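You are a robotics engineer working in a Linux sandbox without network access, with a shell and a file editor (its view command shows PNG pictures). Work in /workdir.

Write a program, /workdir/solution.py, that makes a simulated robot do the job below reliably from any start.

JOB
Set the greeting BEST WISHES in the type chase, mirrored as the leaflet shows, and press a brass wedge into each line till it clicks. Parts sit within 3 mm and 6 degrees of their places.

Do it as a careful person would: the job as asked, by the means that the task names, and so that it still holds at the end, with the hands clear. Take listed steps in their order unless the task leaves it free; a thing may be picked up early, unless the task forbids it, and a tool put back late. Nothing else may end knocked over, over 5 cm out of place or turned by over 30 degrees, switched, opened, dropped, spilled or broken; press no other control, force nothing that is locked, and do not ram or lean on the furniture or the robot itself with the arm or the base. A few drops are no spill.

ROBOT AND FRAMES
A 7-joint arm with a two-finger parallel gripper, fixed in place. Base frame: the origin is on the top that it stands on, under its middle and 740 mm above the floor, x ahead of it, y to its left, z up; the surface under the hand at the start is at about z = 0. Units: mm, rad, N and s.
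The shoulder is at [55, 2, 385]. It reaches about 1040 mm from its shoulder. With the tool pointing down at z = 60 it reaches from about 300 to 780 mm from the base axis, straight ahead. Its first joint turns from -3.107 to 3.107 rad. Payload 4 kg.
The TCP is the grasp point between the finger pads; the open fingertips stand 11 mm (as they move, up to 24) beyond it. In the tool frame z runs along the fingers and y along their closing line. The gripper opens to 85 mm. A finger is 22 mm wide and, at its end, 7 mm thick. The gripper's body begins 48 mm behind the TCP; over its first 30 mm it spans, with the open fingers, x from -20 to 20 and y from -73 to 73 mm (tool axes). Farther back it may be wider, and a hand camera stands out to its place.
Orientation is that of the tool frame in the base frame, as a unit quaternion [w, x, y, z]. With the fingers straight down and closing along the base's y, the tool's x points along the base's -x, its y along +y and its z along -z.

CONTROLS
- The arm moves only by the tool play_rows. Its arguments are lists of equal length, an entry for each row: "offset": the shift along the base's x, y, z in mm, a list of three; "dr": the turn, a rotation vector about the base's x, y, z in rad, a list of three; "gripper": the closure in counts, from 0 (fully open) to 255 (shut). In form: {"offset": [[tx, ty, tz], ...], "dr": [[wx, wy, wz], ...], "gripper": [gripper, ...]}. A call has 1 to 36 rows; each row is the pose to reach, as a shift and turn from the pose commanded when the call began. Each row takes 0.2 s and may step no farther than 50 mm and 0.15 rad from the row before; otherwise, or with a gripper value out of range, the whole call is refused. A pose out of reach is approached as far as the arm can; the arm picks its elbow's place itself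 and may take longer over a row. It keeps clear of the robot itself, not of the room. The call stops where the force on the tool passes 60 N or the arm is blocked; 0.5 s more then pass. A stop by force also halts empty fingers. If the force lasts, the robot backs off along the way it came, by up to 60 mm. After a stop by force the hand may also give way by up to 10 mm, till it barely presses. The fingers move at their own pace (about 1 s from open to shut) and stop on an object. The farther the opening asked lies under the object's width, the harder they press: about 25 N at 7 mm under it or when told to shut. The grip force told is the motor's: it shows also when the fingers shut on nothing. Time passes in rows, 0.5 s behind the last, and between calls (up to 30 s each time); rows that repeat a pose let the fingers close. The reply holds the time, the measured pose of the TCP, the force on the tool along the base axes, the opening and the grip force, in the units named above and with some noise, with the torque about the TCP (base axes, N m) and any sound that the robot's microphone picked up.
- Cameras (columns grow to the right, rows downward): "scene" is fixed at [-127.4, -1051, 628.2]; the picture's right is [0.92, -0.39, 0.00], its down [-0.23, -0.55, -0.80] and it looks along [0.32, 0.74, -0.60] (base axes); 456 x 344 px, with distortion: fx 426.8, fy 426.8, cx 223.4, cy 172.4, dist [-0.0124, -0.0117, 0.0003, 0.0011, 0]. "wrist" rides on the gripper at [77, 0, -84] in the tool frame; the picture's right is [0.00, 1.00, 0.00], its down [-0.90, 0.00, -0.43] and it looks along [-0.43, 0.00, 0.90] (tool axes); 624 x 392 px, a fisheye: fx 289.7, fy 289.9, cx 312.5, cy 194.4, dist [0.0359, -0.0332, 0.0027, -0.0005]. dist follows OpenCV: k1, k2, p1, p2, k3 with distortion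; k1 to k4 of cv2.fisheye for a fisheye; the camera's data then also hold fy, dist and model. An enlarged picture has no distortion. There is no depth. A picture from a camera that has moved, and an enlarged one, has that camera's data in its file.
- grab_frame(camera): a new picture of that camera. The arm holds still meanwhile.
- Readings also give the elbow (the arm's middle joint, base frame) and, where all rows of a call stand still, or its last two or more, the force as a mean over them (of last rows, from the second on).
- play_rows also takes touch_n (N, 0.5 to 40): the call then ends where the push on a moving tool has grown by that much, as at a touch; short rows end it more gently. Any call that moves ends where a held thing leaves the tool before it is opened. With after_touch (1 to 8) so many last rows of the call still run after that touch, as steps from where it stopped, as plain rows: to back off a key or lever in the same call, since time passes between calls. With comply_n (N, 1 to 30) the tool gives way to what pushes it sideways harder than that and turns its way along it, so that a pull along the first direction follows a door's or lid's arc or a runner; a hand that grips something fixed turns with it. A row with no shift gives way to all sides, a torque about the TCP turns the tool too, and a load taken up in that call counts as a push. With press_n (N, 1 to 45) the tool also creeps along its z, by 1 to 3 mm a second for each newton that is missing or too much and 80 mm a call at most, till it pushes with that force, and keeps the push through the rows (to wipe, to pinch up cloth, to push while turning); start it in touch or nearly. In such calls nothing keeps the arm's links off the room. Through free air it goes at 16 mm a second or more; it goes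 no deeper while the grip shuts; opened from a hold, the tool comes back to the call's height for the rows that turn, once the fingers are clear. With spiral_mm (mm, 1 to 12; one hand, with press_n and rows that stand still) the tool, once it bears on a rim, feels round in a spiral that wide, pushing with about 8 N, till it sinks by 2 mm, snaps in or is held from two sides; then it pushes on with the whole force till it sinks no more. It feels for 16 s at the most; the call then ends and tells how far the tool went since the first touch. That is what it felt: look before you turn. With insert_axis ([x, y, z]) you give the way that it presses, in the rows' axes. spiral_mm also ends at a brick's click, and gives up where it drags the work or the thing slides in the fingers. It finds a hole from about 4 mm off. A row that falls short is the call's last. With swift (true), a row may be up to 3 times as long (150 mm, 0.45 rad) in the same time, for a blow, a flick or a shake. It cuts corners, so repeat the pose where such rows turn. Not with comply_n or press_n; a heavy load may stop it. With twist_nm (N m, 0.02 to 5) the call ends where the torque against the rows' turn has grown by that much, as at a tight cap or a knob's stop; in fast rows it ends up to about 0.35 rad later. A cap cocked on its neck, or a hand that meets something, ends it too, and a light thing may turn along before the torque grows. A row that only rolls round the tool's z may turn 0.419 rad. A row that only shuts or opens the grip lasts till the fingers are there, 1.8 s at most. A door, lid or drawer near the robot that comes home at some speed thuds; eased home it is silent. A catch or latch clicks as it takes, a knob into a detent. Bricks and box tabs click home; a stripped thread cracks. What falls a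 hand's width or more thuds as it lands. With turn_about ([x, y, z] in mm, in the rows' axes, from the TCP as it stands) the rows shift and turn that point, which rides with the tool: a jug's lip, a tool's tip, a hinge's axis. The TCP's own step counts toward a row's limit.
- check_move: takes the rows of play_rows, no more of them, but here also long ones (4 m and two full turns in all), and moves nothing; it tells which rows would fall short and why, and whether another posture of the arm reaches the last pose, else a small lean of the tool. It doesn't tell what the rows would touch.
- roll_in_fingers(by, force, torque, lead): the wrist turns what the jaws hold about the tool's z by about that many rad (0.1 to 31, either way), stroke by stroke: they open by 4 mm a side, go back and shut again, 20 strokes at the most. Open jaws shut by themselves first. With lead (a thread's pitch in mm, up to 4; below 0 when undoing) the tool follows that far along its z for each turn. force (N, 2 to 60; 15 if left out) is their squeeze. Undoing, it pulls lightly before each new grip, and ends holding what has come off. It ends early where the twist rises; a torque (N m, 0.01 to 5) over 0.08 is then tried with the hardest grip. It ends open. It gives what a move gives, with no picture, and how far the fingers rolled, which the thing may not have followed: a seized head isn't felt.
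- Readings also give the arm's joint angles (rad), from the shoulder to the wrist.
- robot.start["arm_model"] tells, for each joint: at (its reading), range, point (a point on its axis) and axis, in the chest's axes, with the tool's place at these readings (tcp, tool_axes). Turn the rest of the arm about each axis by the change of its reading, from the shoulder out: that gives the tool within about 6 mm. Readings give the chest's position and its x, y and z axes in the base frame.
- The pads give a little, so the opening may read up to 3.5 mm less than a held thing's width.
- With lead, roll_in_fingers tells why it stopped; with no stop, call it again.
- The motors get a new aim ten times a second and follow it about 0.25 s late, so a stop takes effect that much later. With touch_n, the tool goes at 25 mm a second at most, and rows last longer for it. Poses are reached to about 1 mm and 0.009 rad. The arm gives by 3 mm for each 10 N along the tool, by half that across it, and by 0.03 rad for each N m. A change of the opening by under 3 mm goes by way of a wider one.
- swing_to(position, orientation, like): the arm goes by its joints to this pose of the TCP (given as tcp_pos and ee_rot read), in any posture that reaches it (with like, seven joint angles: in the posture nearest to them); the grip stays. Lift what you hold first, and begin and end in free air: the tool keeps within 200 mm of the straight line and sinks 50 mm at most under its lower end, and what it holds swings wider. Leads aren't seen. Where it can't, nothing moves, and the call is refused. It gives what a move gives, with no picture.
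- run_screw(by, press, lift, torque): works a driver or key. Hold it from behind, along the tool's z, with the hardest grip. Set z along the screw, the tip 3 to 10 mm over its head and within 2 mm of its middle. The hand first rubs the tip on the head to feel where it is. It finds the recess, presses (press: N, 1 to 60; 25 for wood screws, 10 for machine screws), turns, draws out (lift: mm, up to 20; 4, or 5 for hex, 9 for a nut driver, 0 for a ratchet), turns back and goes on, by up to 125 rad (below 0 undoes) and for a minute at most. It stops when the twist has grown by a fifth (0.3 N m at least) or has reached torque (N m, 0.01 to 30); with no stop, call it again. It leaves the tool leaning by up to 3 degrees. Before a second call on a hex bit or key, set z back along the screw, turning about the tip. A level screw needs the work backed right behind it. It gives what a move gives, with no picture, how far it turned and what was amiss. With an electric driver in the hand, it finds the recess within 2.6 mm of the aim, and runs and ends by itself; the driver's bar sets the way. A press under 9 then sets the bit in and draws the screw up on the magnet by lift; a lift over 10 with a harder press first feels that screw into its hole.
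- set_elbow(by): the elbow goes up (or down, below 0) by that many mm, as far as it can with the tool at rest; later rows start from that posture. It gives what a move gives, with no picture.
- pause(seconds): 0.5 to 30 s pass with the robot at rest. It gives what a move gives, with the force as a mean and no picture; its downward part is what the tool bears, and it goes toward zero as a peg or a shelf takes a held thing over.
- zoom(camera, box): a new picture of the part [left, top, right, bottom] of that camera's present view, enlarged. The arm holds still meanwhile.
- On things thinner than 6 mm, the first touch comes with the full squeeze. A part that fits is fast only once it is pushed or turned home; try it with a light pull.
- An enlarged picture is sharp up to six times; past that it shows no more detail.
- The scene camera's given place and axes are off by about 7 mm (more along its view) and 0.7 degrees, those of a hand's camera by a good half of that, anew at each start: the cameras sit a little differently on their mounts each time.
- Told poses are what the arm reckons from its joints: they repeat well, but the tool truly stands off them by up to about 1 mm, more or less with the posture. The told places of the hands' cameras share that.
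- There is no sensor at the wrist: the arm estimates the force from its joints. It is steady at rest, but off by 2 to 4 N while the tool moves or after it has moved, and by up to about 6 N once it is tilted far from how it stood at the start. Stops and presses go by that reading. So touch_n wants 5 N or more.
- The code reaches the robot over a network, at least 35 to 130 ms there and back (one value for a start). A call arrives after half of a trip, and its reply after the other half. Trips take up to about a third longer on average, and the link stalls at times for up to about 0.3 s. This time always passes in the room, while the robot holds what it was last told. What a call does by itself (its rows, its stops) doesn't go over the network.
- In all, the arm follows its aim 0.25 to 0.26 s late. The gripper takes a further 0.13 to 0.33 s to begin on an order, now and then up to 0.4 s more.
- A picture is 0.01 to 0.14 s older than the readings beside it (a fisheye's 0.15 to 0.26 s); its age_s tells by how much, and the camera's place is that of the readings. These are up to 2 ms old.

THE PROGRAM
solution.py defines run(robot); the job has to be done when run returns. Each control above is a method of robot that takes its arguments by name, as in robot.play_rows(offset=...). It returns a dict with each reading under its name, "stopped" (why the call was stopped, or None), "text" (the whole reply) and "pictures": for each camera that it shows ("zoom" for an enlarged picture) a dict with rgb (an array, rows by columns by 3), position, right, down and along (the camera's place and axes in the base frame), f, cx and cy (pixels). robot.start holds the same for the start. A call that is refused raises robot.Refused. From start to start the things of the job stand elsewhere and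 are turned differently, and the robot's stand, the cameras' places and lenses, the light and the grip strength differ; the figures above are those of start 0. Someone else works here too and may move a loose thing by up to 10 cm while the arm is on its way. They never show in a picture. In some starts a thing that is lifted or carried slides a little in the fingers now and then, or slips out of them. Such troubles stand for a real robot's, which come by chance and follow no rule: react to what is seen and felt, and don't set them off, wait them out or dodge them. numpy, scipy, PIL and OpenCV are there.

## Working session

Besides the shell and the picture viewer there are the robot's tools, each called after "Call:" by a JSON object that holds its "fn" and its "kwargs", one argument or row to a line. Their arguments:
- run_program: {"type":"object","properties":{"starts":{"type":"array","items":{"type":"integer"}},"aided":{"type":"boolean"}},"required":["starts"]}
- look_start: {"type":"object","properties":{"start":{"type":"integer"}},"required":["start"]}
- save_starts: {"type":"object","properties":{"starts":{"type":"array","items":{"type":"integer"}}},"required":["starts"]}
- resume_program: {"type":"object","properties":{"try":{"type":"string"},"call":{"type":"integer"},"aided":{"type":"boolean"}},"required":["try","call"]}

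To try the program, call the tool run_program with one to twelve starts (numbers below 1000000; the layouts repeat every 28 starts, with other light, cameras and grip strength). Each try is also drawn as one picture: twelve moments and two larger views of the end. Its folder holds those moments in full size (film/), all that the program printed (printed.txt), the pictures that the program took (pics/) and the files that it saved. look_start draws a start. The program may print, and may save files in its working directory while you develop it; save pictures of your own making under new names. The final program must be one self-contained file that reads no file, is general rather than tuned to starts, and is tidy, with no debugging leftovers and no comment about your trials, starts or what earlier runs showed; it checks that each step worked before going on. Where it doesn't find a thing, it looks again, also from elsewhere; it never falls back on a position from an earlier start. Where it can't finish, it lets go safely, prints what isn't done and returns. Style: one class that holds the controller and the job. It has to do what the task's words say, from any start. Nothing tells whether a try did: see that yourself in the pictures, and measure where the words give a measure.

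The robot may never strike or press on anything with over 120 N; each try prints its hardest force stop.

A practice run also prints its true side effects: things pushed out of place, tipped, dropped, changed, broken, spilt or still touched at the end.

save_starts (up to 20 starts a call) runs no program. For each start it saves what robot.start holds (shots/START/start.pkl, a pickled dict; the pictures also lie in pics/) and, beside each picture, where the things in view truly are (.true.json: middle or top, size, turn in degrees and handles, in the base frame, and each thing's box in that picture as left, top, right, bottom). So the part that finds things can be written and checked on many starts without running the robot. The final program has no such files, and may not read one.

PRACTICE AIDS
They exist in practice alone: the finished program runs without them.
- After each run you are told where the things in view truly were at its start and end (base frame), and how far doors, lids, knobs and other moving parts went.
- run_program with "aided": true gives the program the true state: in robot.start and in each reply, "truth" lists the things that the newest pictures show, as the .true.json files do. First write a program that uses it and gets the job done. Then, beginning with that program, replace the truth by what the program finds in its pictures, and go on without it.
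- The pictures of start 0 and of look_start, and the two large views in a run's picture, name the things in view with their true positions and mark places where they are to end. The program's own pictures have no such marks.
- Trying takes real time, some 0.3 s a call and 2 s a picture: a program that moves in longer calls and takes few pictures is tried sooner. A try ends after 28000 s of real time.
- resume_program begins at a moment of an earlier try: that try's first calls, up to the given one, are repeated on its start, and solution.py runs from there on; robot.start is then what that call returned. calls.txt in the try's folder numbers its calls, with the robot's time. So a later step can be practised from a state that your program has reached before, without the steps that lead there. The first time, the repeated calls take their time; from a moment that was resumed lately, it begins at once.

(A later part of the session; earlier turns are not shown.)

```bash
cd /workdir && sed -n 1,330p src/e_sight.py
```

```text
    # ---- Pictures

    @staticmethod
    def camera_frame(picture):
        axes = np.array([picture["right"], picture["down"], picture["along"]]).T
        return frame(picture["position"], Rotation.from_matrix(axes).as_rotvec())

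    def view_of(self, picture):
        """The picture as logarithmic tones, with its camera and the state of the hand."""
        rgb = cv2.GaussianBlur(picture["rgb"].astype(np.float32), (0, 0), 0.7)
        told = self.camera_frame(picture)
        return Record(tones=np.log(rgb + 4) - self.balance, told=told, f=picture["f"],
                      centre=np.array([picture["cx"], picture["cy"]]), shape=rgb.shape[:2],
                      tool=told @ np.linalg.inv(self.mount), opening=self.opening())

    def zoom(self, point, radius):
        """An enlarged picture from the hand's camera of a ball around the point."""
        ray = to_local(self.tool() @ self.mount, point)
        off_axis = self.lens["f"] * np.arctan2(length(ray[:2]), ray[2]) * unit(ray[:2])
        size = np.array(self.lens["rgb"].shape[1::-1])
        pixel = np.clip(off_axis + (self.lens["cx"], self.lens["cy"]), 20, size - 20)
        half = self.lens["f"] * np.arctan(radius / length(ray))
        box = np.clip([pixel - half, pixel + half], 0, size).round().astype(int)
        reply = self.robot.zoom(camera="wrist", box=box.ravel().tolist())
        self.listen(reply)
        return self.view_of(reply["pictures"]["zoom"])

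    def eye(self, view, error=None):
        error = self.mount_error if error is None else error
        return view.told @ frame(error[:3], error[3:])

    def project(self, view, points, error=None):
        local = to_local(self.eye(view, error), points)
        return view.centre + view.f * local[..., :2] / np.maximum(local[..., 2:], 1)

    def on_plane(self, view, pixels, height):
        """Where the rays through the pixels meet a level plane."""
        eye, slopes = self.eye(view), (np.asarray(pixels) - view.centre) / view.f
        rays = slopes @ eye[:3, :2].T + eye[:3, 2]
        return eye[:3, 3] + rays * (height - eye[2, 3]) / np.minimum(rays[..., 2:], -0.05)

    def scale(self, view, point=None):
        """Pixels to a mm at this point, or at the parts in the middle of the picture."""
        if point is None:
            point = self.on_plane(view, np.array(view.shape[::-1]) / 2, BODY)
        return view.f / max(to_local(self.eye(view), point)[2], 20)

    def offside(self, view, point, other):
        """How far apart two points seem to be, across the line of sight."""
        return length(np.cross(other - point, unit(point - self.eye(view)[:3, 3])))

    def cover(self, view, points):
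        """The mask of the convex body that the points span."""
        points = np.asarray(points)[to_local(self.eye(view), points)[:, 2] > 5]
        if not len(points):
            return np.zeros(view.shape, bool)
        return hull_mask(view.shape, self.project(view, points))

    def hidden(self, view, solids=()):
        """The mask of the picture's border, the hand, the leaflet, the stand and other solids."""
        balls = self.hand_balls(view.opening)
        around = unit(grid(*[(-1, 0, 1)] * 3))
        skins = to_base(view.tool, balls[:, None, :3] + (balls[:, 3, None, None] + 1.5) * around)
        count = (len(balls) - len(HAND_BALLS)) // 2
        bodies = [skins[2 * count:2 * count + 3]]
        for finger in (skins[:count], skins[count:2 * count]):
            bodies += [finger[:-3], finger[balls[:count, 2] < fingertip(view.opening) - 30]]
        bodies += [grid(*np.linspace(low, high, 5).T) for low, high in STAND[1:]]
        sheet = grid(np.linspace(-1, 1, 7) * (SHEET[0] / 2 + 4), np.linspace(-4, SHEET[1] + 4, 7))
        bodies.append(np.vstack([self.on_sheet(sheet), self.on_sheet(sheet) * (1, 1, 0)]))
        mask = np.ones(view.shape, bool)
        mask[2:-2, 2:-2] = False
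        for body in bodies + list(solids):
            mask |= self.cover(view, np.reshape(body, (-1, 3)))
        return mask

    def solids(self, view):
        """The corners of each set part and of the held one."""
        solids = [to_base(part.pose, 1.06 * corners(part.kind)) for part in self.set_parts()]
        return solids + ([to_base(view.tool, self.load())] if self.held else [])

    def on_sheet(self, places, leaflet=None):
        """Points of the leaflet's sheet, given along and up from the middle of its foot edge."""
        leaflet = self.leaflet if leaflet is None else leaflet
        return to_base(leaflet @ frame(turn=(np.pi / 2 - LEAN, 0, 0)), np.insert(places, 2, 0, -1))

    def set_balance(self, view):
        """Takes the colour cast out of the pictures; the table is their greenest large area."""
        tones = view.tones[::4, ::4].reshape(-1, 3)
        green = tones @ GREEN
        table = np.median((tones - tones[:, 2:])[green > np.percentile(green, 75)], axis=0)
        cast = (table - TABLE_TONES).astype(np.float32)
        self.balance += cast
        view.tones -= cast

    def tint_glare(self, view):
        """Brass that mirrors the lamp looks white; such islands get the colour of brass back."""
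        light, scale, hidden = view.tones[..., :2].min(2), self.scale(view), self.hidden(view)
        window = np.ones((2 * int(13 * scale) + 1,) * 2, np.uint8)
        bright = (cv2.morphologyEx(light, cv2.MORPH_TOPHAT, window) > 0.22) & (light > np.log(200))
        bright = grow(grow(bright, -3.5 * scale), 3.5 * scale)
        count, labels = cv2.connectedComponents(bright.view(np.uint8))
        for patch in (labels == label for label in range(1, count)):
            ring = grow(patch, 3 * scale) & ~grow(patch, 1.5 * scale)
            darker = light[ring] < np.median(light[patch]) - 0.15
            apart = darker | (view.tones[ring] @ WARM > 0.28)
            wooden = np.median((view.tones[patch] + self.balance) @ RED) > 0.06
            if apart.sum() > 0.9 * len(apart) and not hidden[ring].any() and not wooden:
                view.tones[patch, 2] = light[patch] - 0.8

    def bare_table(self, tones):
        """Where the tones are the table's green; what is nearly white has no colour to go by."""
        white = tones[..., 0] + self.balance[0] > np.log(245)
        return (tones @ GREEN > 0.11) & (tones @ RED < -0.08) & ~white

    @staticmethod
    def materials(tones):
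        """How much the tones look like wood or brass, like brass alone, and like ink."""
        red, green = tones[..., 0] - tones[..., 2], tones[..., 1] - tones[..., 2]
        body = np.minimum(ramp(red, 0.2, 0.36), ramp(green, 0.08, 0.26))
        return body, body * ramp(green, 0.52, 0.68), ramp(green, 0.18, 0.0)

    # ---- Fitting outlines

    def marks(self, view, pose, edges, reach, hidden):
        """Looks for the picture's edge across each edge of the model, up to the reach away."""
        pixels = self.project(view, to_base(pose, edges[:, :3]))
        along = unit(self.project(view, to_base(pose, edges[:, :3] + edges[:, 3:6])) - pixels)
        inward = along[:, ::-1] * (1, -1)
        scale = self.scale(view, pose[:3, 3])
        span = max(2.4, reach * scale)
        step = max(0.6, span / 20)
        offsets = step * np.arange(-int(span / step) - 3, int(span / step) + 4)
        lines = pixels[:, None] + inward[:, None] * offsets[:, None]
        profiles = sum(sample(view.tones, lines + along[:, None] * side) for side in (-1.2, 0, 1.2))
        rises, offsets = (profiles[:, 4:] - profiles[:, :-4]) / 3, offsets[2:-2]
        strength = np.where(edges[:, 6:].any(1)[:, None], (rises * edges[:, None, 6:]).sum(2),
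                            length(rises) / 1.7)
        before, here, after = strength[:, :-2], strength[:, 1:-1], strength[:, 2:]
        peaks = here * (here >= np.maximum(before, after)) * (1 - 0.5 * (offsets[1:-1] / span) ** 2)
        best = np.arange(len(edges)), peaks.argmax(1)
        bend = np.minimum(before[best] - 2 * here[best] + after[best], -1e-6)
        shift = offsets[1:-1][best[1]] + step * (before[best] - after[best]) / (2 * bend)
        found = peaks[best] > 0.04
        places = pixels + inward * (shift * found)[:, None]
        seen = sample(hidden.view(np.uint8), places) == 0
        keep = found & seen
        return Record(points=edges[keep, :3], pixels=places[keep], normals=inward[keep] / scale,
                      count=max(seen.sum(), 0.3 * len(edges)), noise=max(0.15, 0.5 / scale))

    def misses(self, view, pose, marks, error=None):
        """How many mm the model's edges lie off the marks."""
        pixels = self.project(view, to_base(pose, marks.points), error)
        return ((pixels - marks.pixels) * marks.normals).sum(1)

    def align(self, view, pose, model, doubt, reaches, hidden, axes):
        """Fits the model's edges to the picture. Gives the pose and the share of edges met."""
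        change, now = np.zeros(6), pose
        for reach in reaches:
            edges = model(to_local(now, self.eye(view)[:3, 3]))
            marks = self.marks(view, now, edges, reach, hidden)
            change = solve(lambda x: self.misses(view, changed(pose, x, axes), marks), change,
                           np.array(doubt, float), max(marks.noise, reach / 5))
            now = changed(pose, change, axes)
        misses = self.misses(view, now, marks) / (2.5 * marks.noise)
        return now, (1 / (1 + misses ** 2)).sum() / marks.count

    # ---- The leaflet

    def spot_leaflet(self, view, yaws, distances):
        """The likeness and the pose of the best match among sheets at these yaws and distances."""
        pattern = np.ones(SHEET[::-1], np.float32)
        for left, bottom, right, top in GREY_PICTURES:
            pattern[bottom:top, left + SHEET[0] // 2:right + SHEET[0] // 2] = 0.55
        for picture in DARK_PICTURES:
            cv2.fillConvexPoly(pattern, np.array(picture) + (SHEET[0] // 2, 0), 0.2)
        pattern = cv2.resize(pattern, (42, 30), interpolation=cv2.INTER_AREA)
        light = cv2.GaussianBlur(np.exp(view.tones[..., 2]), (0, 0), view.f / 380)
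        along, backdrop = np.arange(-1000, 1001, 10.0), float(light.mean())
        places = np.stack(np.meshgrid(along, (np.arange(30) + 0.5) * SHEET[1] / 30), -1)
        best = (-1.0, None)
        for yaw, distance in grid(yaws, distances):
            pose = frame(turn=yaw * UP) @ frame((0, distance, 0))
            if to_local(pose, view.told[:3, 3]) @ (0, -np.cos(LEAN), np.sin(LEAN)) < 100:
                continue
            pixels = self.project(view, self.on_sheet(places, pose)).astype(np.float32)
            strip = cv2.remap(light, pixels, None, cv2.INTER_LINEAR, borderValue=backdrop)
            match = cv2.matchTemplate(strip, pattern, cv2.TM_CCOEFF_NORMED)[0]
            if match.max() > best[0]:
                best = (match.max(), pose @ frame((along[match.argmax()] + 205, 0, 0)))
        return best

    def fit_leaflet(self, view):
        """Measures the leaflet in a picture from the hand, so that the hand may go nearer to it."""
        yaw = heading(self.leaflet[:3, 0]) + np.radians(np.arange(-6, 6.1, 1.5))
        distance = self.leaflet[:3, 1] @ self.leaflet[:3, 3] + np.arange(-90, 91, 6)
        likeness, rough = self.spot_leaflet(view, yaw, distance)
        if likeness < 0.55:
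            return
        lean = frame(turn=(np.pi / 2 - LEAN, 0, 0))
        edges = np.vstack([loop(rectangle(SHEET[0] / 2, SHEET[1] / 2, SHEET[1] / 2), 0, ANY, 8)]
                          + [loop(picture, 0, DARK, 8) for picture in DARK_PICTURES])
        pose, share = self.align(view, rough @ lean, lambda _: edges,
                                 (10, 10, 0.01, 1e-4, 1e-4, 0.03), (12, 7, 4),
                                 np.zeros(view.shape, bool), rough)
        if share > 0.35:
            self.leaflet, self.leaflet_margin = pose @ np.linalg.inv(lean), 6.0

    # ---- The chase

    @staticmethod
    def chase_edges(eye):
        body = rectangle(CHASE_HALF[0], CHASE_TOP / 2, CHASE_TOP / 2)
        edges = [prism_edges(body, CHASE_HALF[1], eye, SLATE, 3)[0],
                 loop(PLATE, CHASE_TOP, WARM, 2)]
        edges += [loop(np.add(ARROW, (0, y)), CHASE_TOP, RED, 2) for y, _ in LINES]
        return np.vstack(edges)

    def spot_chase(self, view):
        """The pose of what looks most like the chase, to a few mm."""
        cell, half = 3.0, 38
        steps = cell * np.arange(-130, 131)
        origin = self.on_plane(view, np.array(view.shape[::-1]) / 2, CHASE_TOP)
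        points = origin + np.stack([*np.meshgrid(steps, steps), np.zeros((len(steps),) * 2)], -1)
        pixels = self.project(view, points)
        slate = 2 * ramp(sample(view.tones, pixels) @ SLATE, -0.06, 0.06) - 1
        slate = (slate * (sample(self.hidden(view).view(np.uint8), pixels) == 0)).astype(np.float32)
        pattern = np.zeros((2 * half + 1,) * 2, np.float32)
        shapes = [(rectangle(*np.add(CHASE_HALF, 12)), -1), (rectangle(*CHASE_HALF), 1),
                  (PLATE, -4)] + [(rectangle(LINE_END, LINE_HALF, y), 0.1) for y, _ in LINES]
        for polygon, weight in shapes:
            fill(pattern, [np.round(np.array(polygon) / cell + half)], weight)
        best = (-1.0, None)
        for degrees in range(0, 360, 3):
            turn = cv2.getRotationMatrix2D((half, half), -degrees, 1)
            template = cv2.warpAffine(pattern, turn, pattern.shape)
            match = cv2.matchTemplate(slate, template, cv2.TM_CCORR) / abs(pattern).sum()
            row, column = np.unravel_index(match.argmax(), match.shape)
            if match.max() > best[0]:
                place = points[row + half, column + half] * (1, 1, 0)
                best = (match.max(), frame(place, np.radians(degrees) * UP))
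        return best[1]

    def fit_chase(self, view, guess, reaches, loose=1.0):
        far = reaches[0]
        doubt = (far, far, 0.7 * loose, 0.001 * loose, 0.001 * loose, far / 100)
        hidden = grow(self.hidden(view, self.solids(view)), 3)
        return self.align(view, guess, self.chase_edges, doubt, reaches, hidden, guess)

    def see_chase(self, view):
        """Measures the chase, even if it has been moved. Tells whether the picture shows it."""
        pose, share = self.fit_chase(view, upright(self.chase), (3, 1.5, 0.8))
        if share < 0.6:
            pose, share = self.fit_chase(view, self.spot_chase(view), (7, 4, 2, 1))
        seen = share >= 0.6 and length((pose - self.chase)[:3, 3]) < 160
        if seen:
            self.chase = pose
        return seen

    def calibrate(self, views):
        """Finds how the camera sits on the hand from several views of the chase, if they agree."""
        poses = [self.fit_chase(view, self.spot_chase(view), (8, 4, 2, 1), 8)[0] for view in views]
        rough, change = upright(poses[-1]), np.r_[self.mount_error, np.zeros(6)]
        doubt = np.array([5, 5, 5, 0.01, 0.01, 0.01, 10, 10, 0.3, 0.001, 0.001, 0.05])
        marks = [self.marks(view, pose, self.chase_edges(to_local(pose, view.told[:3, 3])), 1.0,
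                            grow(self.hidden(view), 3)) for view, pose in zip(views, poses)]

        def misses(x):
            pose = changed(rough, x[6:], rough)
            return [self.misses(view, pose, mark, x[:6]) for view, mark in zip(views, marks)]

        for noise in (5, 2, 0.7, 0.25):
            change = solve(lambda x: np.concatenate(misses(x)), change, doubt, noise)
        shares = [(abs(miss) < 0.9).sum() / mark.count for miss, mark in zip(misses(change), marks)]
        if min(shares) > 0.6:
            self.mount_error, self.chase = change[:6], changed(rough, change[6:], rough)
        return min(shares) > 0.6

    # ---- The table

    def chart(self, view):
        """Notes where the picture shows the bare table; wide patches of other colour are trays."""
        pixels = self.project(view, self.cells).reshape(MAP_SHAPE + (2,))
        seen = sample(self.hidden(view).view(np.uint8), pixels) == 0
        bare = self.bare_table(sample(cv2.blur(view.tones, (3, 3)), pixels))
        self.plain[seen] = np.where(bare, 1, -1)[seen]
        self.survey_map()

    def survey_map(self):
        self.raised = grow(grow(self.plain <= 0, -6), 6)
        inner = grow(self.raised, -5) & (self.plain < 0)
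        foreign = abs(to_local(self.leaflet, self.cells)[:, 0]).reshape(MAP_SHAPE) > TRAY_RANGE
        self.ground = np.select([inner & foreign, inner, grow(self.raised, 1)],
                                [CLUTTER, TRAY_FLOOR, TRAY_RIM])

    def bare_chase(self, view):
        """The mask of the chase, but for wood or brass that does not belong to it."""
        body = grid(*[(-half - 2, half + 2) for half in CHASE_HALF], (0, CHASE_TOP))
        mask = self.cover(view, to_base(self.chase, body)) & (view.tones @ WARM < 0.2)
        for sign in [PLATE] + [np.add(ARROW, (0, y)) for y, _ in LINES]:
            points = to_base(self.chase, np.insert(sign, 2, CHASE_TOP, 1))
            mask |= grow(self.cover(view, points), 1 + self.scale(view))
        return mask

    def spots(self, view, hidden):
        """Places where something as wide as a part stands out from its surroundings."""
        scale = self.scale(view)
        levels = np.clip(45 * view.tones, 0, 255).astype(np.uint8)
        odd = view.tones - cv2.medianBlur(levels, 2 * int(32 * scale) + 1) / 45
        odd = (length(3 * odd - 2.4 * odd.mean(2, keepdims=True)) > 0.27) & ~self.bare_chase(view)
        odd = grow(grow(odd & ~hidden, 1.5 * scale), -1.5 * scale)
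        depths, places = cv2.distanceTransform(odd.view(np.uint8), cv2.DIST_L2, 5), []
        while depths.max() > 5.5 * scale:
            pixel = cv2.minMaxLoc(depths)[3]
            places.append(self.on_plane(view, pixel, 0.7 * BODY))
            cv2.circle(depths, pixel, int(20 * scale), 0, -1)
        foreign = grow(self.ground == CLUTTER, 4)
        return [place for place in places if not foreign[self.cell(place)]]

    def floors(self, point):
        """The heights at which a part may rest here."""
        x, y, _ = to_local(self.chase, point)
        if abs(x) < CHASE_HALF[0] and abs(y) < CHASE_HALF[1]:
            return CHASE_FLOOR, CHASE_TOP, CHASE_FLOOR + BODY + RELIEF
        return (TRAY_FLOOR if self.raised[self.cell(point)] else 0.0,)

    def gap_below(self, part):
        """How far the part would float over the table, the chase or the type, or sink into it."""
        box = corners(part.kind)
```

```bash
cd /workdir && cat src/d_arm.py; cat src/a_head.py
```

```text
class Typesetter:
    """The arm's controller, what it knows of the table, and the job."""

    def __init__(self, robot):
        self.robot = robot
        self.reading = robot.start
        self.grip = 0

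        model = robot.start["arm_model"]
        chest = np.array(robot.start["chest position"])
        self.joint_zero = np.array(model["at"])
        self.joint_range = np.array(model["range"])
        self.joint_axes = unit(np.array(model["axis"]))
        self.joint_points = np.array(model["point"]) + chest
        self.tool_zero = frame(model["tcp"] + chest)
        self.tool_zero[:3, :3] = Rotation.from_matrix(np.array(model["tool_axes"]).T).as_matrix()
        self.shoulder = np.r_[self.joint_points[0, :2], self.joint_points[1, 2]]
        chain = np.vstack([self.joint_points[1::2], self.tool_zero[:3, 3]])
        self.upper_arm, self.forearm, self.hand = length(np.diff(chain, axis=0))

        self.lens = robot.start["pictures"]["wrist"]
        self.mount = np.linalg.inv(self.tool()) @ self.camera_frame(self.lens)
        self.mount_error = np.zeros(6)
        self.aim_error = np.zeros(3)
        self.balance = np.zeros(3, np.float32)
        self.polygons = {kind: [np.array([pair.split(",") for pair in ring.split()], float) / 10
                                for ring in text.split("|")] for kind, text in OUTLINES.items()}
        self.reliefs = {kind: np.vstack([relief_edges(ring, hole=index > 0)
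                                         for index, ring in enumerate(rings)])
                        for kind, rings in self.polygons.items()}
        self.stencils = self.make_stencils()

        self.leaflet = None
        self.leaflet_margin = 35.0
        self.chase = None
        self.surveyed = False
        self.parts = []
        self.held = None
        self.dropped = set()
        self.fall = None
        self.overlooked = np.zeros(3)
        self.failed_holds = []
        self.checked = set()
        self.finished = False
        self.regrips = 0
        self.setbacks = 0
        self.random = np.random.default_rng(0)
        cells = grid(range(MAP_SHAPE[0]), range(MAP_SHAPE[1]))
        self.cells = np.c_[MAP_CORNER + MAP_CELL * cells, np.zeros(len(cells))]
        self.plain = np.zeros(MAP_SHAPE, np.float32)
        self.raised = np.ones(MAP_SHAPE, bool)
        self.ground = np.full(MAP_SHAPE, TRAY_RIM)
        self.slots = []
        for y, kinds in LINES:
            ends = LINE_END - np.cumsum([WIDTHS[kind] for kind in kinds])
            for kind, end in zip(kinds, ends):
                self.slots.append(Record(number=len(self.slots), kind=kind, first=end == ends[0],
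                                         x=end + WIDTHS[kind] / 2, y=y,
                                         seat=None, clicked=False, doubted=False))

    # ---- The arm's geometry

    def tool(self):
        w, x, y, z = self.reading["ee_rot"]
        return frame(self.reading["tcp_pos"], Rotation.from_quat([x, y, z, w]).as_rotvec())

    def opening(self):
        return self.reading["grip_width"]

    def forward(self, joints):
        """The tool's pose, the elbow's place and the Jacobian at these joint angles."""
        link, axes, points = np.eye(4), [], []
        for axis, point, angle in zip(self.joint_axes, self.joint_points, joints - self.joint_zero):
            axes.append(link[:3, :3] @ axis)
            points.append(to_base(link, point))
            link = link @ frame(point, axis * angle) @ frame(-point)
        pose = link @ self.tool_zero
        jacobian = np.hstack([np.cross(axes, pose[:3, 3] - points), axes]).T
        return pose, points[3], jacobian

    def follow(self, poses):
        """The elbow's way as the arm follows the poses with least joint motion, if it can."""
        joints, elbows = np.array(self.reading["joint angles"]), []
        low = np.minimum(self.joint_range[:, 0] + 0.02, joints - 0.01)
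        high = np.maximum(self.joint_range[:, 1] - 0.02, joints + 0.01)
        for goal in poses:
            for share in (0.34, 0.5, 1.0, 1.0):
                pose, elbow, jacobian = self.forward(joints)
                error = difference(goal, pose)
                joints = joints + share * np.linalg.pinv(jacobian) @ error
            if length(error[:3]) > 3 or np.any(joints < low) or np.any(joints > high):
                return None
            elbows.append(elbow)
        return np.array(elbows)

    def posture(self, poses, most_twist=2.95):
        """For each pose the elbow's highest place, and how awkward it is (inf: out of reach)."""
        wrists = poses[:, :3, 3] - self.hand * poses[:, :3, 2]
        reach = length(wrists - self.shoulder)
        out = unit(wrists - self.shoulder)
        along = (self.upper_arm ** 2 - self.forearm ** 2 + reach ** 2) / (2 * reach)
        rise = np.sqrt(np.maximum(self.upper_arm ** 2 - along ** 2, 0))
        elbows = self.shoulder + out * along[:, None] + unit(UP - out * out[:, 2:]) * rise[:, None]
        bend = np.arccos(np.clip((unit(wrists - elbows) * poses[:, :3, 2]).sum(1), -1, 1))
        twist = abs(wrap(heading(poses[:, :3, 1]) + np.pi / 2 - heading(out)))
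        strain = (np.maximum(reach - 700, 0) / 25 + np.maximum(300 - reach, 0) / 40
                  + 2 * np.maximum(0.35 - bend, 0) + 0.1 * twist + 3 * np.maximum(twist - 2.7, 0))
        within = (reach > 255) & (reach < self.upper_arm + self.forearm - 8) & (bend < 1.95)
        return elbows, np.where(within & (twist < most_twist), strain, np.inf)

    # ---- Room around the hand

    @staticmethod
    def hand_balls(opening):
        """Balls (x, y, z, radius) in the tool frame that fill the hand; points for the fingers."""
        tip, inner = fingertip(opening), opening / 2
        pad = grid(np.linspace(-FINGER_HALF, FINGER_HALF, 7), (inner, inner + 7),
                   tip - np.array([0, 5, 10, 17, 26, 36]), (0,))
        back = grid(np.linspace(-8, 8, 5), (inner + FINGER_BACK,),
                    tip - np.array([6, 12, 20, 32]), (0,))
        links = [(0, inner + 17, tip - 50, 15), (0, inner / 2 + 36, tip / 2 - 60, 16),
                 (0, inner / 7 + 54, -inner / 2 - 63, 13)]
        finger = np.vstack([pad, back, links])
        return np.vstack([finger, finger * (1, -1, 1, 1), HAND_BALLS])

    def leaflet_distance(self, points):
        local = to_local(self.leaflet, points)
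        face = local[..., 2] * np.sin(LEAN) - local[..., 1] * np.cos(LEAN)
        profile = np.maximum(face, local[..., 2] - SHEET[1] * np.cos(LEAN))
        beside = np.minimum(abs(local[..., 0]) - SHEET[0] / 2, NEXT_LEAFLET - abs(local[..., 0]))
        outside = np.hypot(np.maximum(profile, 0), np.maximum(beside, 0))
        return outside + np.minimum(np.maximum(profile, beside), 0)

    def room_distance(self, points):
        """Distance from the leaflet and the wall, less the doubt about where they are."""
        wall = WALL - to_local(self.leaflet, points)[..., 1]
        return np.minimum(self.leaflet_distance(points), wall) - self.leaflet_margin

    @staticmethod
    def stand_distance(points):
        return np.min([box_distance(points, low, high) for low, high in STAND], axis=0) - 3

    @staticmethod
    def cell(points):
        index = np.round((np.asarray(points)[..., :2] - MAP_CORNER) / MAP_CELL).astype(int)
        return tuple(np.clip(index[..., axis], 0, MAP_SHAPE[axis] - 1) for axis in (0, 1))

    def set_parts(self):
        return [Record(kind=slot.kind, pose=self.chase @ slot.seat)
                for slot in self.slots if slot.seat is not None]

    def low_boxes(self, ignore=None):
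        """Pose, low corner and high corner of the chase and of every part."""
        boxes = []
        if self.chase is not None:
            half = np.r_[CHASE_HALF, 0]
            boxes.append((self.chase, -half, half + CHASE_TOP * UP))
        for part in self.parts + self.set_parts():
            if part is not ignore:
                points = corners(part.kind) if part.kind else part.extent
                boxes.append((part.pose, points.min(0), points.max(0)))
        return boxes

    def gaps(self, points, radii, ignore=None):
        """For each ball the gap to the nearest thing, but for a part that is to be ignored."""
        heights = points[..., 2] - self.ground[self.cell(points)]
        gaps = np.minimum(self.room_distance(points), heights)
        inward = length(points[..., :2]) < 380
        gaps[inward] = np.minimum(gaps[inward], self.stand_distance(points[inward]))
        low = points[..., 2] - radii < 55
        if low.any():
            near, least = points[low], gaps[low]
            for pose, bottom, top in self.low_boxes(ignore):
                if box_distance(pose[:3, 3], near.min(0), near.max(0)) < length(top - bottom) + 25:
                    least = np.minimum(least, box_distance(to_local(pose, near), bottom, top))
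            gaps[low] = least
        return gaps - radii

    def clearance(self, poses, opening, ignore=None, load=None, elbows=None):
        """For each pose the least gap between the arm, with a load's corners, and other things."""
        balls = self.hand_balls(opening)
        if load is not None:
            balls = np.vstack([balls, np.c_[load, np.zeros(len(load))]])
        points = turned(poses, balls[:, :3]) + poses[:, None, :3, 3]
        elbows = self.posture(poses)[0] if elbows is None else elbows
        wrists = poses[:, :3, 3] - self.hand * poses[:, :3, 2]
        arm = wrists[:, None] + np.linspace(0, 1, 8)[:, None] * (elbows - wrists)[:, None]
        return np.minimum(self.gaps(points, balls[:, 3], ignore).min(1),
                          self.room_distance(arm).min(1) - ARM_RADIUS)

    def load(self):
        """The held part's corners in the tool frame."""
        return None if self.held is None else to_base(self.held.grip, corners(self.held.kind))

    # ---- Moving

    def note(self, reply):
        self.reading = reply
        self.listen(reply)

    def listen(self, reply):
        """A wedge clicks or snaps as it takes. A pop means that one of them has come loose."""
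        heard = str(reply.get("heard"))
        if self.chase is None or not any(sound in heard for sound in ("click", "snap", "pop")):
            return
        tool = to_local(self.chase, self.tool()[:3, 3])[:2]
        wedges = sorted((slot for slot in self.slots if slot.kind == "wedge"),
                        key=lambda slot: length(tool - (slot.x, slot.y)))
        if "click" in heard or "snap" in heard:
            wedges[0].clicked = length(tool - (wedges[0].x, wedges[0].y)) < 20
        if "pop" in heard:
            for slot in wedges:
                slot.doubted, slot.clicked = slot.doubted or slot.clicked, False

    def play(self, poses, touch=None):
        """Goes through the poses, one a row. Tells whether nothing stopped the arm on the way."""
        poses, origin = list(poses), self.tool()
        options = {"touch_n": touch} if touch else {}
        while poses:
            rows = np.array([difference(pose, origin) for pose in poses[:36]])
            rows = rows[np.maximum.accumulate(length(rows[:, 3:])) < 2.6]
            self.note(self.robot.play_rows(offset=rows[:, :3].tolist(), dr=rows[:, 3:].tolist(),
                                           gripper=[self.grip] * len(rows), **options))
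            if self.reading["stopped"] or "out of reach" in self.reading["text"]:
                return False
            origin, poses = poses[len(rows) - 1], poses[len(rows):]
        return True

    def straight(self, goal, step, start=None):
        """Poses on the straight way to the goal, from the tool unless another start is given."""
        start = self.tool() if start is None else start
        way = difference(goal, start)
        count = int(max(length(way[:3]) / step, length(way[3:]) / 0.1)) + 1
        return [moved(start, *np.split(way * (row + 1) / count, 2)) for row in range(count)]

    def glide(self, goal, step=25.0, touch=None, rest=0):
        return self.play(self.straight(goal, step) + [goal] * rest, touch)

    def settle(self, goal):
        """Takes out what is left of the way to a goal that has nearly been reached."""
        for _ in range(3):
            error = difference(goal, self.tool())
            if length(error[:3]) < 0.35 and length(error[3:]) < 0.01:
                break
            self.play([goal])

    def set_opening(self, opening):
        counts = int(np.clip(round(3 * (FULL_OPENING - opening)), 0, 255))
        if counts != self.grip:
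            self.grip = counts
            self.play([self.tool()])

    def routes(self, start, goal):
        """Lists of tool states from the start to the goal, the shortest first."""
        bearings = heading(np.array([start[:3], goal[:3]]) - self.shoulder)
        twist = self.reading["joint angles"][6]
        turn = wrap(goal[3] - start[3])
        detours = grid((340, 430, 540), (0, 0.5, 1), (0, 0.5, 1), (0, 1))
        found = []
        for winding in (turn, turn - np.copysign(2 * np.pi, turn)):
            end = np.r_[goal[:3], start[3] + winding, goal[4:]]
            overwound = abs(twist + winding - wrap(bearings[1] - bearings[0])) > 3.3
            for height in (CARRY_HEIGHT, 140, 220, 340):
                first, last = start.copy(), end.copy()
                first[2], last[2] = max(start[2], height), max(end[2], height)
                stops = [[]]
                for radius, share, part, tilt in detours:
                    stop = first + part * (last - first)
                    bearing = bearings[0] + share * wrap(bearings[1] - bearings[0])
                    stop[:2] = (self.shoulder + radius * level(bearing))[:2]
                    stop[4] *= tilt
                    stops.append([stop])
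                for stop in stops:
                    states = np.array([start, first, *stop, last, end])
                    legs = np.diff(states, axis=0)
                    rows = np.maximum(length(legs[:, :3]) / 45, length(legs[:, 3:]) / 0.14).sum()
                    found.append((rows + 2 * len(stop) + 60 * overwound, states))
        return [states for _, states in sorted(found, key=lambda entry: entry[0])]

    def plan(self, goal):
        """Poses, one a row, of a clear way to the goal that the joints can follow."""
        start, load, opening = self.tool(), self.load(), self.opening()
        ends = self.clearance(np.array([start, goal]), opening, load=load)
        margin = min(4.0, ends.min() - 1)
        step, tried = (45.0 if load is None else 32.0), 0
        for states in self.routes(tool_state(start), tool_state(goal)):
            rows = []
            for begin, end in zip(states, states[1:]):
                size = max(length((end - begin)[:3]) / step, length((end - begin)[3:]) / 0.14)
                if size > 0.02:
                    rows += list(np.linspace(begin, end, int(size) + 2)[1:]) + [end]
            poses = tool_poses(rows + [states[-1]])
            if np.isinf(self.posture(poses[2:], np.inf)[1]).any():
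                continue
            between = tool_poses((np.array([states[0]] + rows) + (rows + [states[-1]])) / 2)
            if self.clearance(np.vstack([poses, between]), opening, load=load).min() < margin:
                continue
            elbows = self.follow(poses)
            if elbows is not None:
                if self.clearance(poses, opening, None, load, elbows).min() >= margin:
                    return poses
            tried += 1
            if tried > 25:
                break
        return None

    def raise_elbow(self):
        """The elbow drifts sideways as the tool turns; this brings it back up."""
        drift = self.posture(self.tool()[None])[0][0] - self.reading["elbow"]
        if length(drift) > 110 and drift[2] > 8:
            self.note(self.robot.set_elbow(by=300))

    def swing(self, way):
        """Takes the arm through these postures by its joints."""
        for joints in way:
            pose = self.forward(joints)[0]
            x, y, z, w = Rotation.from_matrix(pose[:3, :3]).as_quat().tolist()
            with contextlib.suppress(self.robot.Refused):
                self.note(self.robot.swing_to(position=pose[:3, 3].tolist(),
                                              orientation=[w, x, y, z], like=joints.tolist()))

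    def unwind(self):
        """Takes the arm up, and then by its joints to a plain posture over the open table."""
        opening, load = self.opening(), self.load()
        bearing = heading(to_base(self.leaflet, (0, -330, 0)) - self.shoulder)
        for height in (200, 300, 400):
            inward = unit((self.shoulder - self.tool()[:3, 3]) * (1, 1, 0))
            inward *= 0.5 * (length(self.tool()[:2, 3] - self.shoulder[:2]) - 450)
            rise = max(0, height - self.tool()[2, 3]) * UP
            least = min(10.0, self.clearance(self.tool()[None], opening, load=load)[0] - 1)
            for shift in (inward, 0):
                way = self.straight(moved(self.tool(), rise + shift), 30)
                if self.clearance(np.array(way), opening, load=load).min() > least:
                    self.play(way)
                    break
            start = np.array(self.reading["joint angles"])
            for turn, lean, fold in grid((0, -0.5, 0.5, -1, 1), (0.3, -0.1), (1.6, 2.0)):
                end = np.array([bearing + turn, lean, 0, fold, 0, np.pi - lean - fold, 0])
                way = np.linspace(start, end, 3 * int(abs(end - start).max() / 0.25) + 4)
                poses, elbows, _ = map(np.array, zip(*map(self.forward, way)))
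                if self.clearance(poses, opening, None, load, elbows).min() > 35:
                    return self.swing(way[3::3])

    def travel(self, *goals):
        """Goes to the first of the goals to which there is a clear way, and tells which it was."""
        self.raise_elbow()
        turn, bend = self.reading["joint angles"][4:6]
        flipped = abs(turn) > np.pi / 2 and bend < 0
        far = any(length(difference(goal, self.tool())[:3]) > 100 for goal in goals)
        for unwind in (flipped and far, bool(goals)):
            if unwind:
                self.unwind()
                self.check_hold()
            for index, goal in enumerate(goals):
                poses = self.plan(goal)
                if poses is not None:
                    arrived = self.play(poses)
                    self.check_hold()
                    if not arrived:
                        raise RuntimeError("the arm stopped on its way")
                    return index
        raise RuntimeError("there is no clear way")
"""Sets BEST WISHES in the type chase and locks each line with a brass wedge.

Lengths are in mm and angles in rad; poses are 4 x 4 matrices in the base frame.
A part's frame lies in the middle of its foot, with x along the line and z up through its face.
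The chase's frame is turned like a set part's: its lines begin at +x, the red arrows lie at -x.
The leaflet's frame lies in the middle of its foot edge, with y pointing back to the wall.
"""
import contextlib
import itertools
from types import SimpleNamespace as Record

import cv2
import numpy as np
from scipy.spatial.transform import Rotation

# The job, in the leaflet's order: where each line lies in the chase, and what goes into it.
LINES = ((22.4, ("flower", "B", "E", "S", "T", "flower", "wedge")),
         (-22.4, ("W", "I", "S", "H", "E", "S", "wedge")))

# The parts. A and R are spare letters.
WIDTHS = {"flower": 20, "B": 19, "E": 17.5, "S": 16, "T": 20.5, "W": 29, "I": 12, "H": 22.5,
          "R": 21.5, "A": 23.5, "wedge": 14}
SYMMETRIC = ("flower", "I", "wedge")
DEPTH, BODY, RELIEF = 24.0, 21.0, 2.0
TAPER_HEIGHT, TAPER_INSET = 5.5, 3.0
SHADED_RIM = 0.25  # of a held part: it is lost in the shade between the fingers

# The chase and the trays.
CHASE_HALF = (84.2, 54.8)
CHASE_TOP, CHASE_FLOOR = 18.8, 10.0
LINE_END, LINE_HALF = 64.2, 12.4
ARROW = ((-78.8, -6.5), (-67.8, 0.0), (-78.8, 6.5))
PLATE = ((-30.0, -51.4), (30.0, -51.4), (30.0, -40.4), (-30.0, -40.4))
TRAY_FLOOR, TRAY_RIM = 4.0, 12.5
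TRAY_RANGE, CLUTTER = 365.0, 30.0  # farther beside the leaflet, trays hold other people's things

# The leaflet's sheet, its lean, its darkest pictures and its grey ones. The wall is behind it,
# and the leaflets of other workplaces may stand beside it.
SHEET, LEAN = (420, 306), np.radians(30)
WALL, NEXT_LEAFLET = 185.0, 470.0
DARK_PICTURES = (((-197, 206), (-118, 191), (-107, 239), (-186, 252)),
                 ((-158, 31), (-58, 13), (-46, 73), (-144, 89)),
                 ((50, 13), (157, 13), (157, 82), (50, 82)))
GREY_PICTURES = ((-198, 281, 193, 302), (-100, 189, -20, 236), (12, 189, 105, 235),
                 (135, 189, 206, 232), (-203, 102, -120, 163), (-85, 102, 0, 163),
                 (35, 99, 103, 164))

# The robot's stand as boxes (low corner, high corner): foot, plate, column and post.
STAND = (((-106, -106, 0), (106, 106, 66)), ((-92, -122, 62), (122, 230, 102)),
         ((10, -50, 100), (110, 50, 440)), ((-90, 150, 100), (-20, 220, 1200)))

# The hand behind the fingers as balls (x, y, z, radius) in the tool frame.
HAND_BALLS = ((0, 0, -72, 24), (0, 24, -80, 23), (0, -24, -80, 23), (0, 0, -120, 40),
              (0, 0, -155, 41), (0, 0, -195, 42), (0, 0, -235, 44), (0, 0, -275, 48),
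              (0, 0, -310, 50), (-41, 0, -96, 20), (-41, 0, -112, 20), (81, 0, -99, 21),
              (54, 0, -114, 13), (61, 0, -153, 21), (61, 32, -153, 21), (61, -32, -153, 21))
FINGER_HALF, FINGER_BACK, FULL_OPENING, ARM_RADIUS = 11.0, 13.5, 85.0, 52.0
DRAGGING_COST = 11.0  # a hold that is more awkward than this is worse than dragging the part
GRIP_HEIGHT = 12.0    # of the fingertips over the foot of a part that is to be set
CARRY_HEIGHT = 80.0   # of the TCP: a held part then clears the set type
HOVER = 50.0          # how far back from a hold the hand has its close look
RELEASE = 28.5        # the opening at which the fingers let go between the lines
SIGHT = np.array([-0.216, 0.0, 0.976])  # the camera's free line of sight past the fingers

# The map of the table: its low corner, its cell and its number of cells.
MAP_CORNER, MAP_CELL, MAP_SHAPE = np.array([-500.0, -1100.0]), 4.0, (420, 550)

# Weights for the logarithms of red, green and blue that are larger inside an outline than
# outside it; ANY takes any contrast. Colours are balanced so that the table has TABLE_TONES.
WARM, INK, RED, GREEN = (1, 0, -1), (0, -1, 0.3), (1, -1, 0), (-0.5, 1, -0.5)
DARK, SLATE, ANY = (-0.4, -0.5, -0.1), (-0.4, -0.6, 1), (0, 0, 0)
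TABLE_TONES = (0.0, 0.2, 0.0)

# The scores at which a fitted part is taken as being in its seat, as likely and as sure.
SEATED, LIKELY, SURE = 0.45, 0.55, 0.68

# How far a part may be off a guess (shifts and turns) if it rests flat, and if it leans.
RESTING, LEANING = (2, 2, 0.15, 0.003, 0.003, 0.08), (3, 3, 3, 0.2, 0.2, 0.1)

# Turns that lay a standing part on each of its sides, the foot first.
SIDES = np.pi / 2 * np.array([(0, 0, 0), (1, 0, 0), (-1, 0, 0), (0, 1, 0), (0, -1, 0), (2, 0, 0)])
```

```bash
cd /workdir && cp -r src src_before_fix5 && cat tmp/rp.py && grep -n "def prism_edges" -A28 src/c_helpers.py && ls runs | tail -20 && cat src/z_dev.py | head -120
```

```text
"""offline replay helpers"""
import sys,pickle,time,copy,glob,json,numpy as np,cv2
sys.path.insert(0,'/workdir/tmp')
from sol import *
from sol import _p as P_,_r as R_
from builtins import print
lay=pickle.load(open('/workdir/tmp/layouts.pkl','rb'))
def kind(n): return 'wedge' if 'wedge' in n else 'flower' if 'flower' in n else n.split()[1].upper()
def truth(s): return [Record(kind=kind(t['name']),pose=frame(np.r_[t['centre'][:2],t['foot_top_z'][0]],np.radians(t['yaw'])*UP),score=1) for t in lay[s%28][2] if 'block' in t['name'] or 'wedge' in t['name']]
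def load(run):
    d='/workdir/runs/'+run; L=[]
    with open(d+'/views.pkl','rb') as f:
        while True:
            try: L.append(pickle.load(f))
            except EOFError: break
    class R:
        Refused=KeyError
        start=pickle.load(open(d+'/start.pkl','rb'))
    return Typesetter(R),L
def rgb(e): return cv2.imdecode(e['png'],1)
def state(T,e):
    for k,v in copy.deepcopy(e['state']).items(): setattr(T,k,v)
    T.plain=cv2.imdecode(e['maps'],0).astype(np.float32)-1
    T.reading=e['reading']
    T.survey_map() if hasattr(T,'survey_map') else None
def view(T,e):
    T.reading=e['reading']; v=T.view_of({**e['picture'],'rgb':rgb(e)}); return v
def draw(T,v,parts,im,where='loose',col=(0,255,255)):
    im=im.copy()
    for p in parts:
        c=T.project(v,middle(p))
        if not (0<c[0]<624 and 0<c[1]<624): continue
        cv2.putText(im,f"{p.kind} {getattr(p,'score',0):.2f}",(int(c[0])+14,int(c[1])-14),0,.4,(255,0,0),1)
        if not p.kind: continue
        e=T.part_edges(p.kind,to_local(p.pose,T.eye(v)[:3,3]),where)
        if T.scale(v,middle(p))>2.5:
            for u in T.project(v,to_base(p.pose,e[:,:3])): cv2.circle(im,tuple(np.round(u*4).astype(int)),3,col,-1,cv2.LINE_AA,2)
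    return im
def mont(ims,cols,sc=1,out='/workdir/tmp/a.png'):
    H=max(i.shape[0] for i in ims);W=max(i.shape[1] for i in ims); M=np.zeros((-(-len(ims)//cols)*H,cols*W,3),np.uint8)
    for k,i in enumerate(ims): M[k//cols*H:k//cols*H+i.shape[0],k%cols*W:k%cols*W+i.shape[1]]=i
    cv2.imwrite(out,cv2.resize(M,None,fx=sc,fy=sc,interpolation=cv2.INTER_AREA if sc<1 else cv2.INTER_CUBIC)[...,::-1])
191:def prism_edges(polygon, half_depth, eye, colour, spacing):
192-    """The outline and the inner edges that an eye sees of a prism along y."""
193-    front = [(x, -half_depth, z) for x, z in polygon]
194-    back = [(x, half_depth, z) for x, z in polygon]
195-    faces = [front, back[::-1]]
196-    faces += [[front[i], front[i - 1], back[i - 1], back[i]] for i in range(len(front))]
197-    sides = []
198-    for face in faces:
199-        a, b, c = np.array(face[:3], float)
200-        if unit(np.cross(b - a, c - b)) @ unit(eye - a) > 0.02:
201-            sides += zip(face, face[1:] + face[:1])
202-    outline = [edge(a, b, colour, spacing) for a, b in sides if (b, a) not in sides]
203-    inner = [edge(a, b, ANY, spacing) for a, b in sides if (b, a) in sides and a < b]
204-    return np.vstack(outline), np.vstack(inner + [np.empty((0, 9))])
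205-
206-
207-def relief_edges(ring, hole):
208-    """Edges, evenly spaced, round one ring of a raised face."""
209-    if (cv2.contourArea(ring.astype(np.float32), oriented=True) < 0) != hole:
210-        ring = ring[::-1]
211-    ring = np.insert(np.vstack([ring, ring[:1]]), 2, BODY + RELIEF, 1)
212-    legs = np.diff(ring, axis=0)
213-    starts = np.r_[0, np.cumsum(length(legs))]
214-    steps = np.arange(0.5, starts[-1], 1.0)
215-    index = np.searchsorted(starts, steps) - 1
216-    directions = unit(legs[index])
217-    places = ring[index] + directions * (steps - starts[index])[:, None]
218-    return np.hstack([places, directions, np.tile(INK, (len(steps), 1))])
219-
017_start63
018_start44
019_start44
020_start2
020_start4
021_start0
021_start12
021_start14
021_start17
021_start20
021_start26
021_start6
022_start10
022_start13
022_start15
022_start18
022_start2
022_start22
022_start5
022_start8
import pickle, time, traceback, sys, builtins


def print(*a, **k):
    with open("dev.txt", "a") as f:
        builtins.print(*a, file=f)


def _r(a, n=1):
    return np.round(np.asarray(a, float), n).tolist()


def _p(pose):
    r = Rotation.from_matrix(pose[:3, :3])
    return f"{_r(pose[:3, 3])} yaw {np.degrees(heading(pose[:3, 0])):.1f} tilt {np.degrees(np.arccos(np.clip(pose[2, 2], -1, 1))):.1f}"


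STATE = ("leaflet", "leaflet_margin", "chase", "parts", "held", "slots", "mount_error", "balance", "dropped", "checked")


class Dev(Typesetter):
    log = None
    limit = None

    def say(self, *a):
        print(f"[{self.reading['time']:.0f}s #{len(self.log or ())}]", *a)

    def view_of(self, picture):
        view = super().view_of(picture)
        if self.log is None:
            self.log = []
        names = [f.name for f in traceback.extract_stack()[-7:-2]]
        view.number = len(self.log)
        entry = dict(by=names, reading={k: v for k, v in self.reading.items() if k not in ("pictures", "truth", "arm_model")},
                     state={k: getattr(self, k) for k in STATE}, picture={k: v for k, v in picture.items() if k != "rgb"},
                     png=cv2.imencode(".png", picture["rgb"])[1], maps=cv2.imencode(".png", (self.plain + 1).astype(np.uint8))[1])
        self.log.append(1)
        with open("views.pkl", "ab") as f:
            pickle.dump(entry, f)
        return view

    def note(self, reply):
        super().note(reply)
        if reply["stopped"] or "out of reach" in reply["text"] and "elbow" not in traceback.extract_stack()[-2].name or reply.get("heard"):
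            self.say("  !", str(reply["stopped"]).replace("the force on the tool changed by as much as was asked; the commanded pose now lies on the row's line, as far along as the tool got", "touch"), reply.get("heard"), "F", reply["ft_force"], "at", reply["tcp_pos"], "w", reply["grip_width"],
                     "OUT" if "out of reach" in reply["text"] else "", [f.name for f in traceback.extract_stack()[-6:-2]])

    def unwind(self):
        self.say("unwind", self.reading["joint angles"])
        super().unwind()
        self.say("unwound", self.reading["joint angles"], self.reading["tcp_pos"])

    def calibrate(self, views):
        ok = super().calibrate(views)
        self.say("calibrate", ok, _r(self.mount_error[:3], 2), _r(np.degrees(self.mount_error[3:]), 2), ok and _p(self.chase), "balance", _r(self.balance, 2))
        return ok

    def fit_leaflet(self, view):
        old = self.leaflet
        super().fit_leaflet(view)
        self.say("leaflet", _p(old), "->", _p(self.leaflet), self.leaflet_margin)

    def survey(self):
        super().survey()
        self.say("parts", " ".join(f"{p.kind}:{p.score:.2f}" for p in self.parts))
        if self.limit == "explore":
            self.setbacks = 100

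    def pick_up(self, hold):
        self.say("pick", hold.part.kind, _p(hold.part.pose), "score", round(hold.part.score, 2), "cost", round(hold.cost, 1), "open", round(hold.opening),
                 "tool", _r(np.degrees(tool_state(hold.pose)[3:]), 0))
        super().pick_up(hold)

    def drag(self, hold):
        self.say("drag", hold.part.kind, _p(hold.part.pose), "pull", _r(hold.pull), "tool", _r(np.degrees(tool_state(hold.pose)[3:]), 0))
        super().drag(hold)

    def see_hold(self):
        old = self.held.grip
        ok = super().see_hold()
        d = difference(self.held.grip @ frame((0, 0, 15)), old @ frame((0, 0, 15)))
        if not ok or length(d[:3]) > 2 or length(d[3:]) > 0.05:
          self.say("  hold", ok, _r(d[:3]), _r(np.degrees(d[3:])), "w", self.opening())
        return ok

    def see_chase(self, view, **k):
        old = self.chase
        ok = super().see_chase(view, **k)
        d = difference(np.linalg.inv(old) @ self.chase, np.eye(4))
        if "scan" in traceback.extract_stack()[-2].name and length(d[:3]) < 6:
            pass
        elif not ok or length(d[:3]) > 2.5 or length(d[3:]) > 0.015:
            self.say("  chase", ok, _r(d[:3]), _r(np.degrees(d[3:])))
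        return ok

    def see_seat(self, view, slot):
        part = super().see_seat(view, slot)
        seat = self.seat_for(slot)
        d = difference(np.linalg.inv(self.chase) @ part.pose, seat)
        if part.score < 0.66 or length(d[:3]) > 1.2 or length(d[3:]) > 0.04:
          self.say("  seat", slot.kind, _r(d[:3]), _r(np.degrees(d[3:])), round(part.share, 2), round(part.agree, 2))
        return part

    def put_down(self):
        self.say("put_down", self.held.kind)
        super().put_down()

    def search(self, kind):
        self.say("search", kind)
        super().search(kind)

    repressed = False
    corrupt = ()

    def withdraw(self):
        if not self.repressed and not self.open_slots():
            self.repressed = True
            self.listen({"heard": "pop"})
            for slot in self.open_slots():
                Typesetter.press(self, slot)
```

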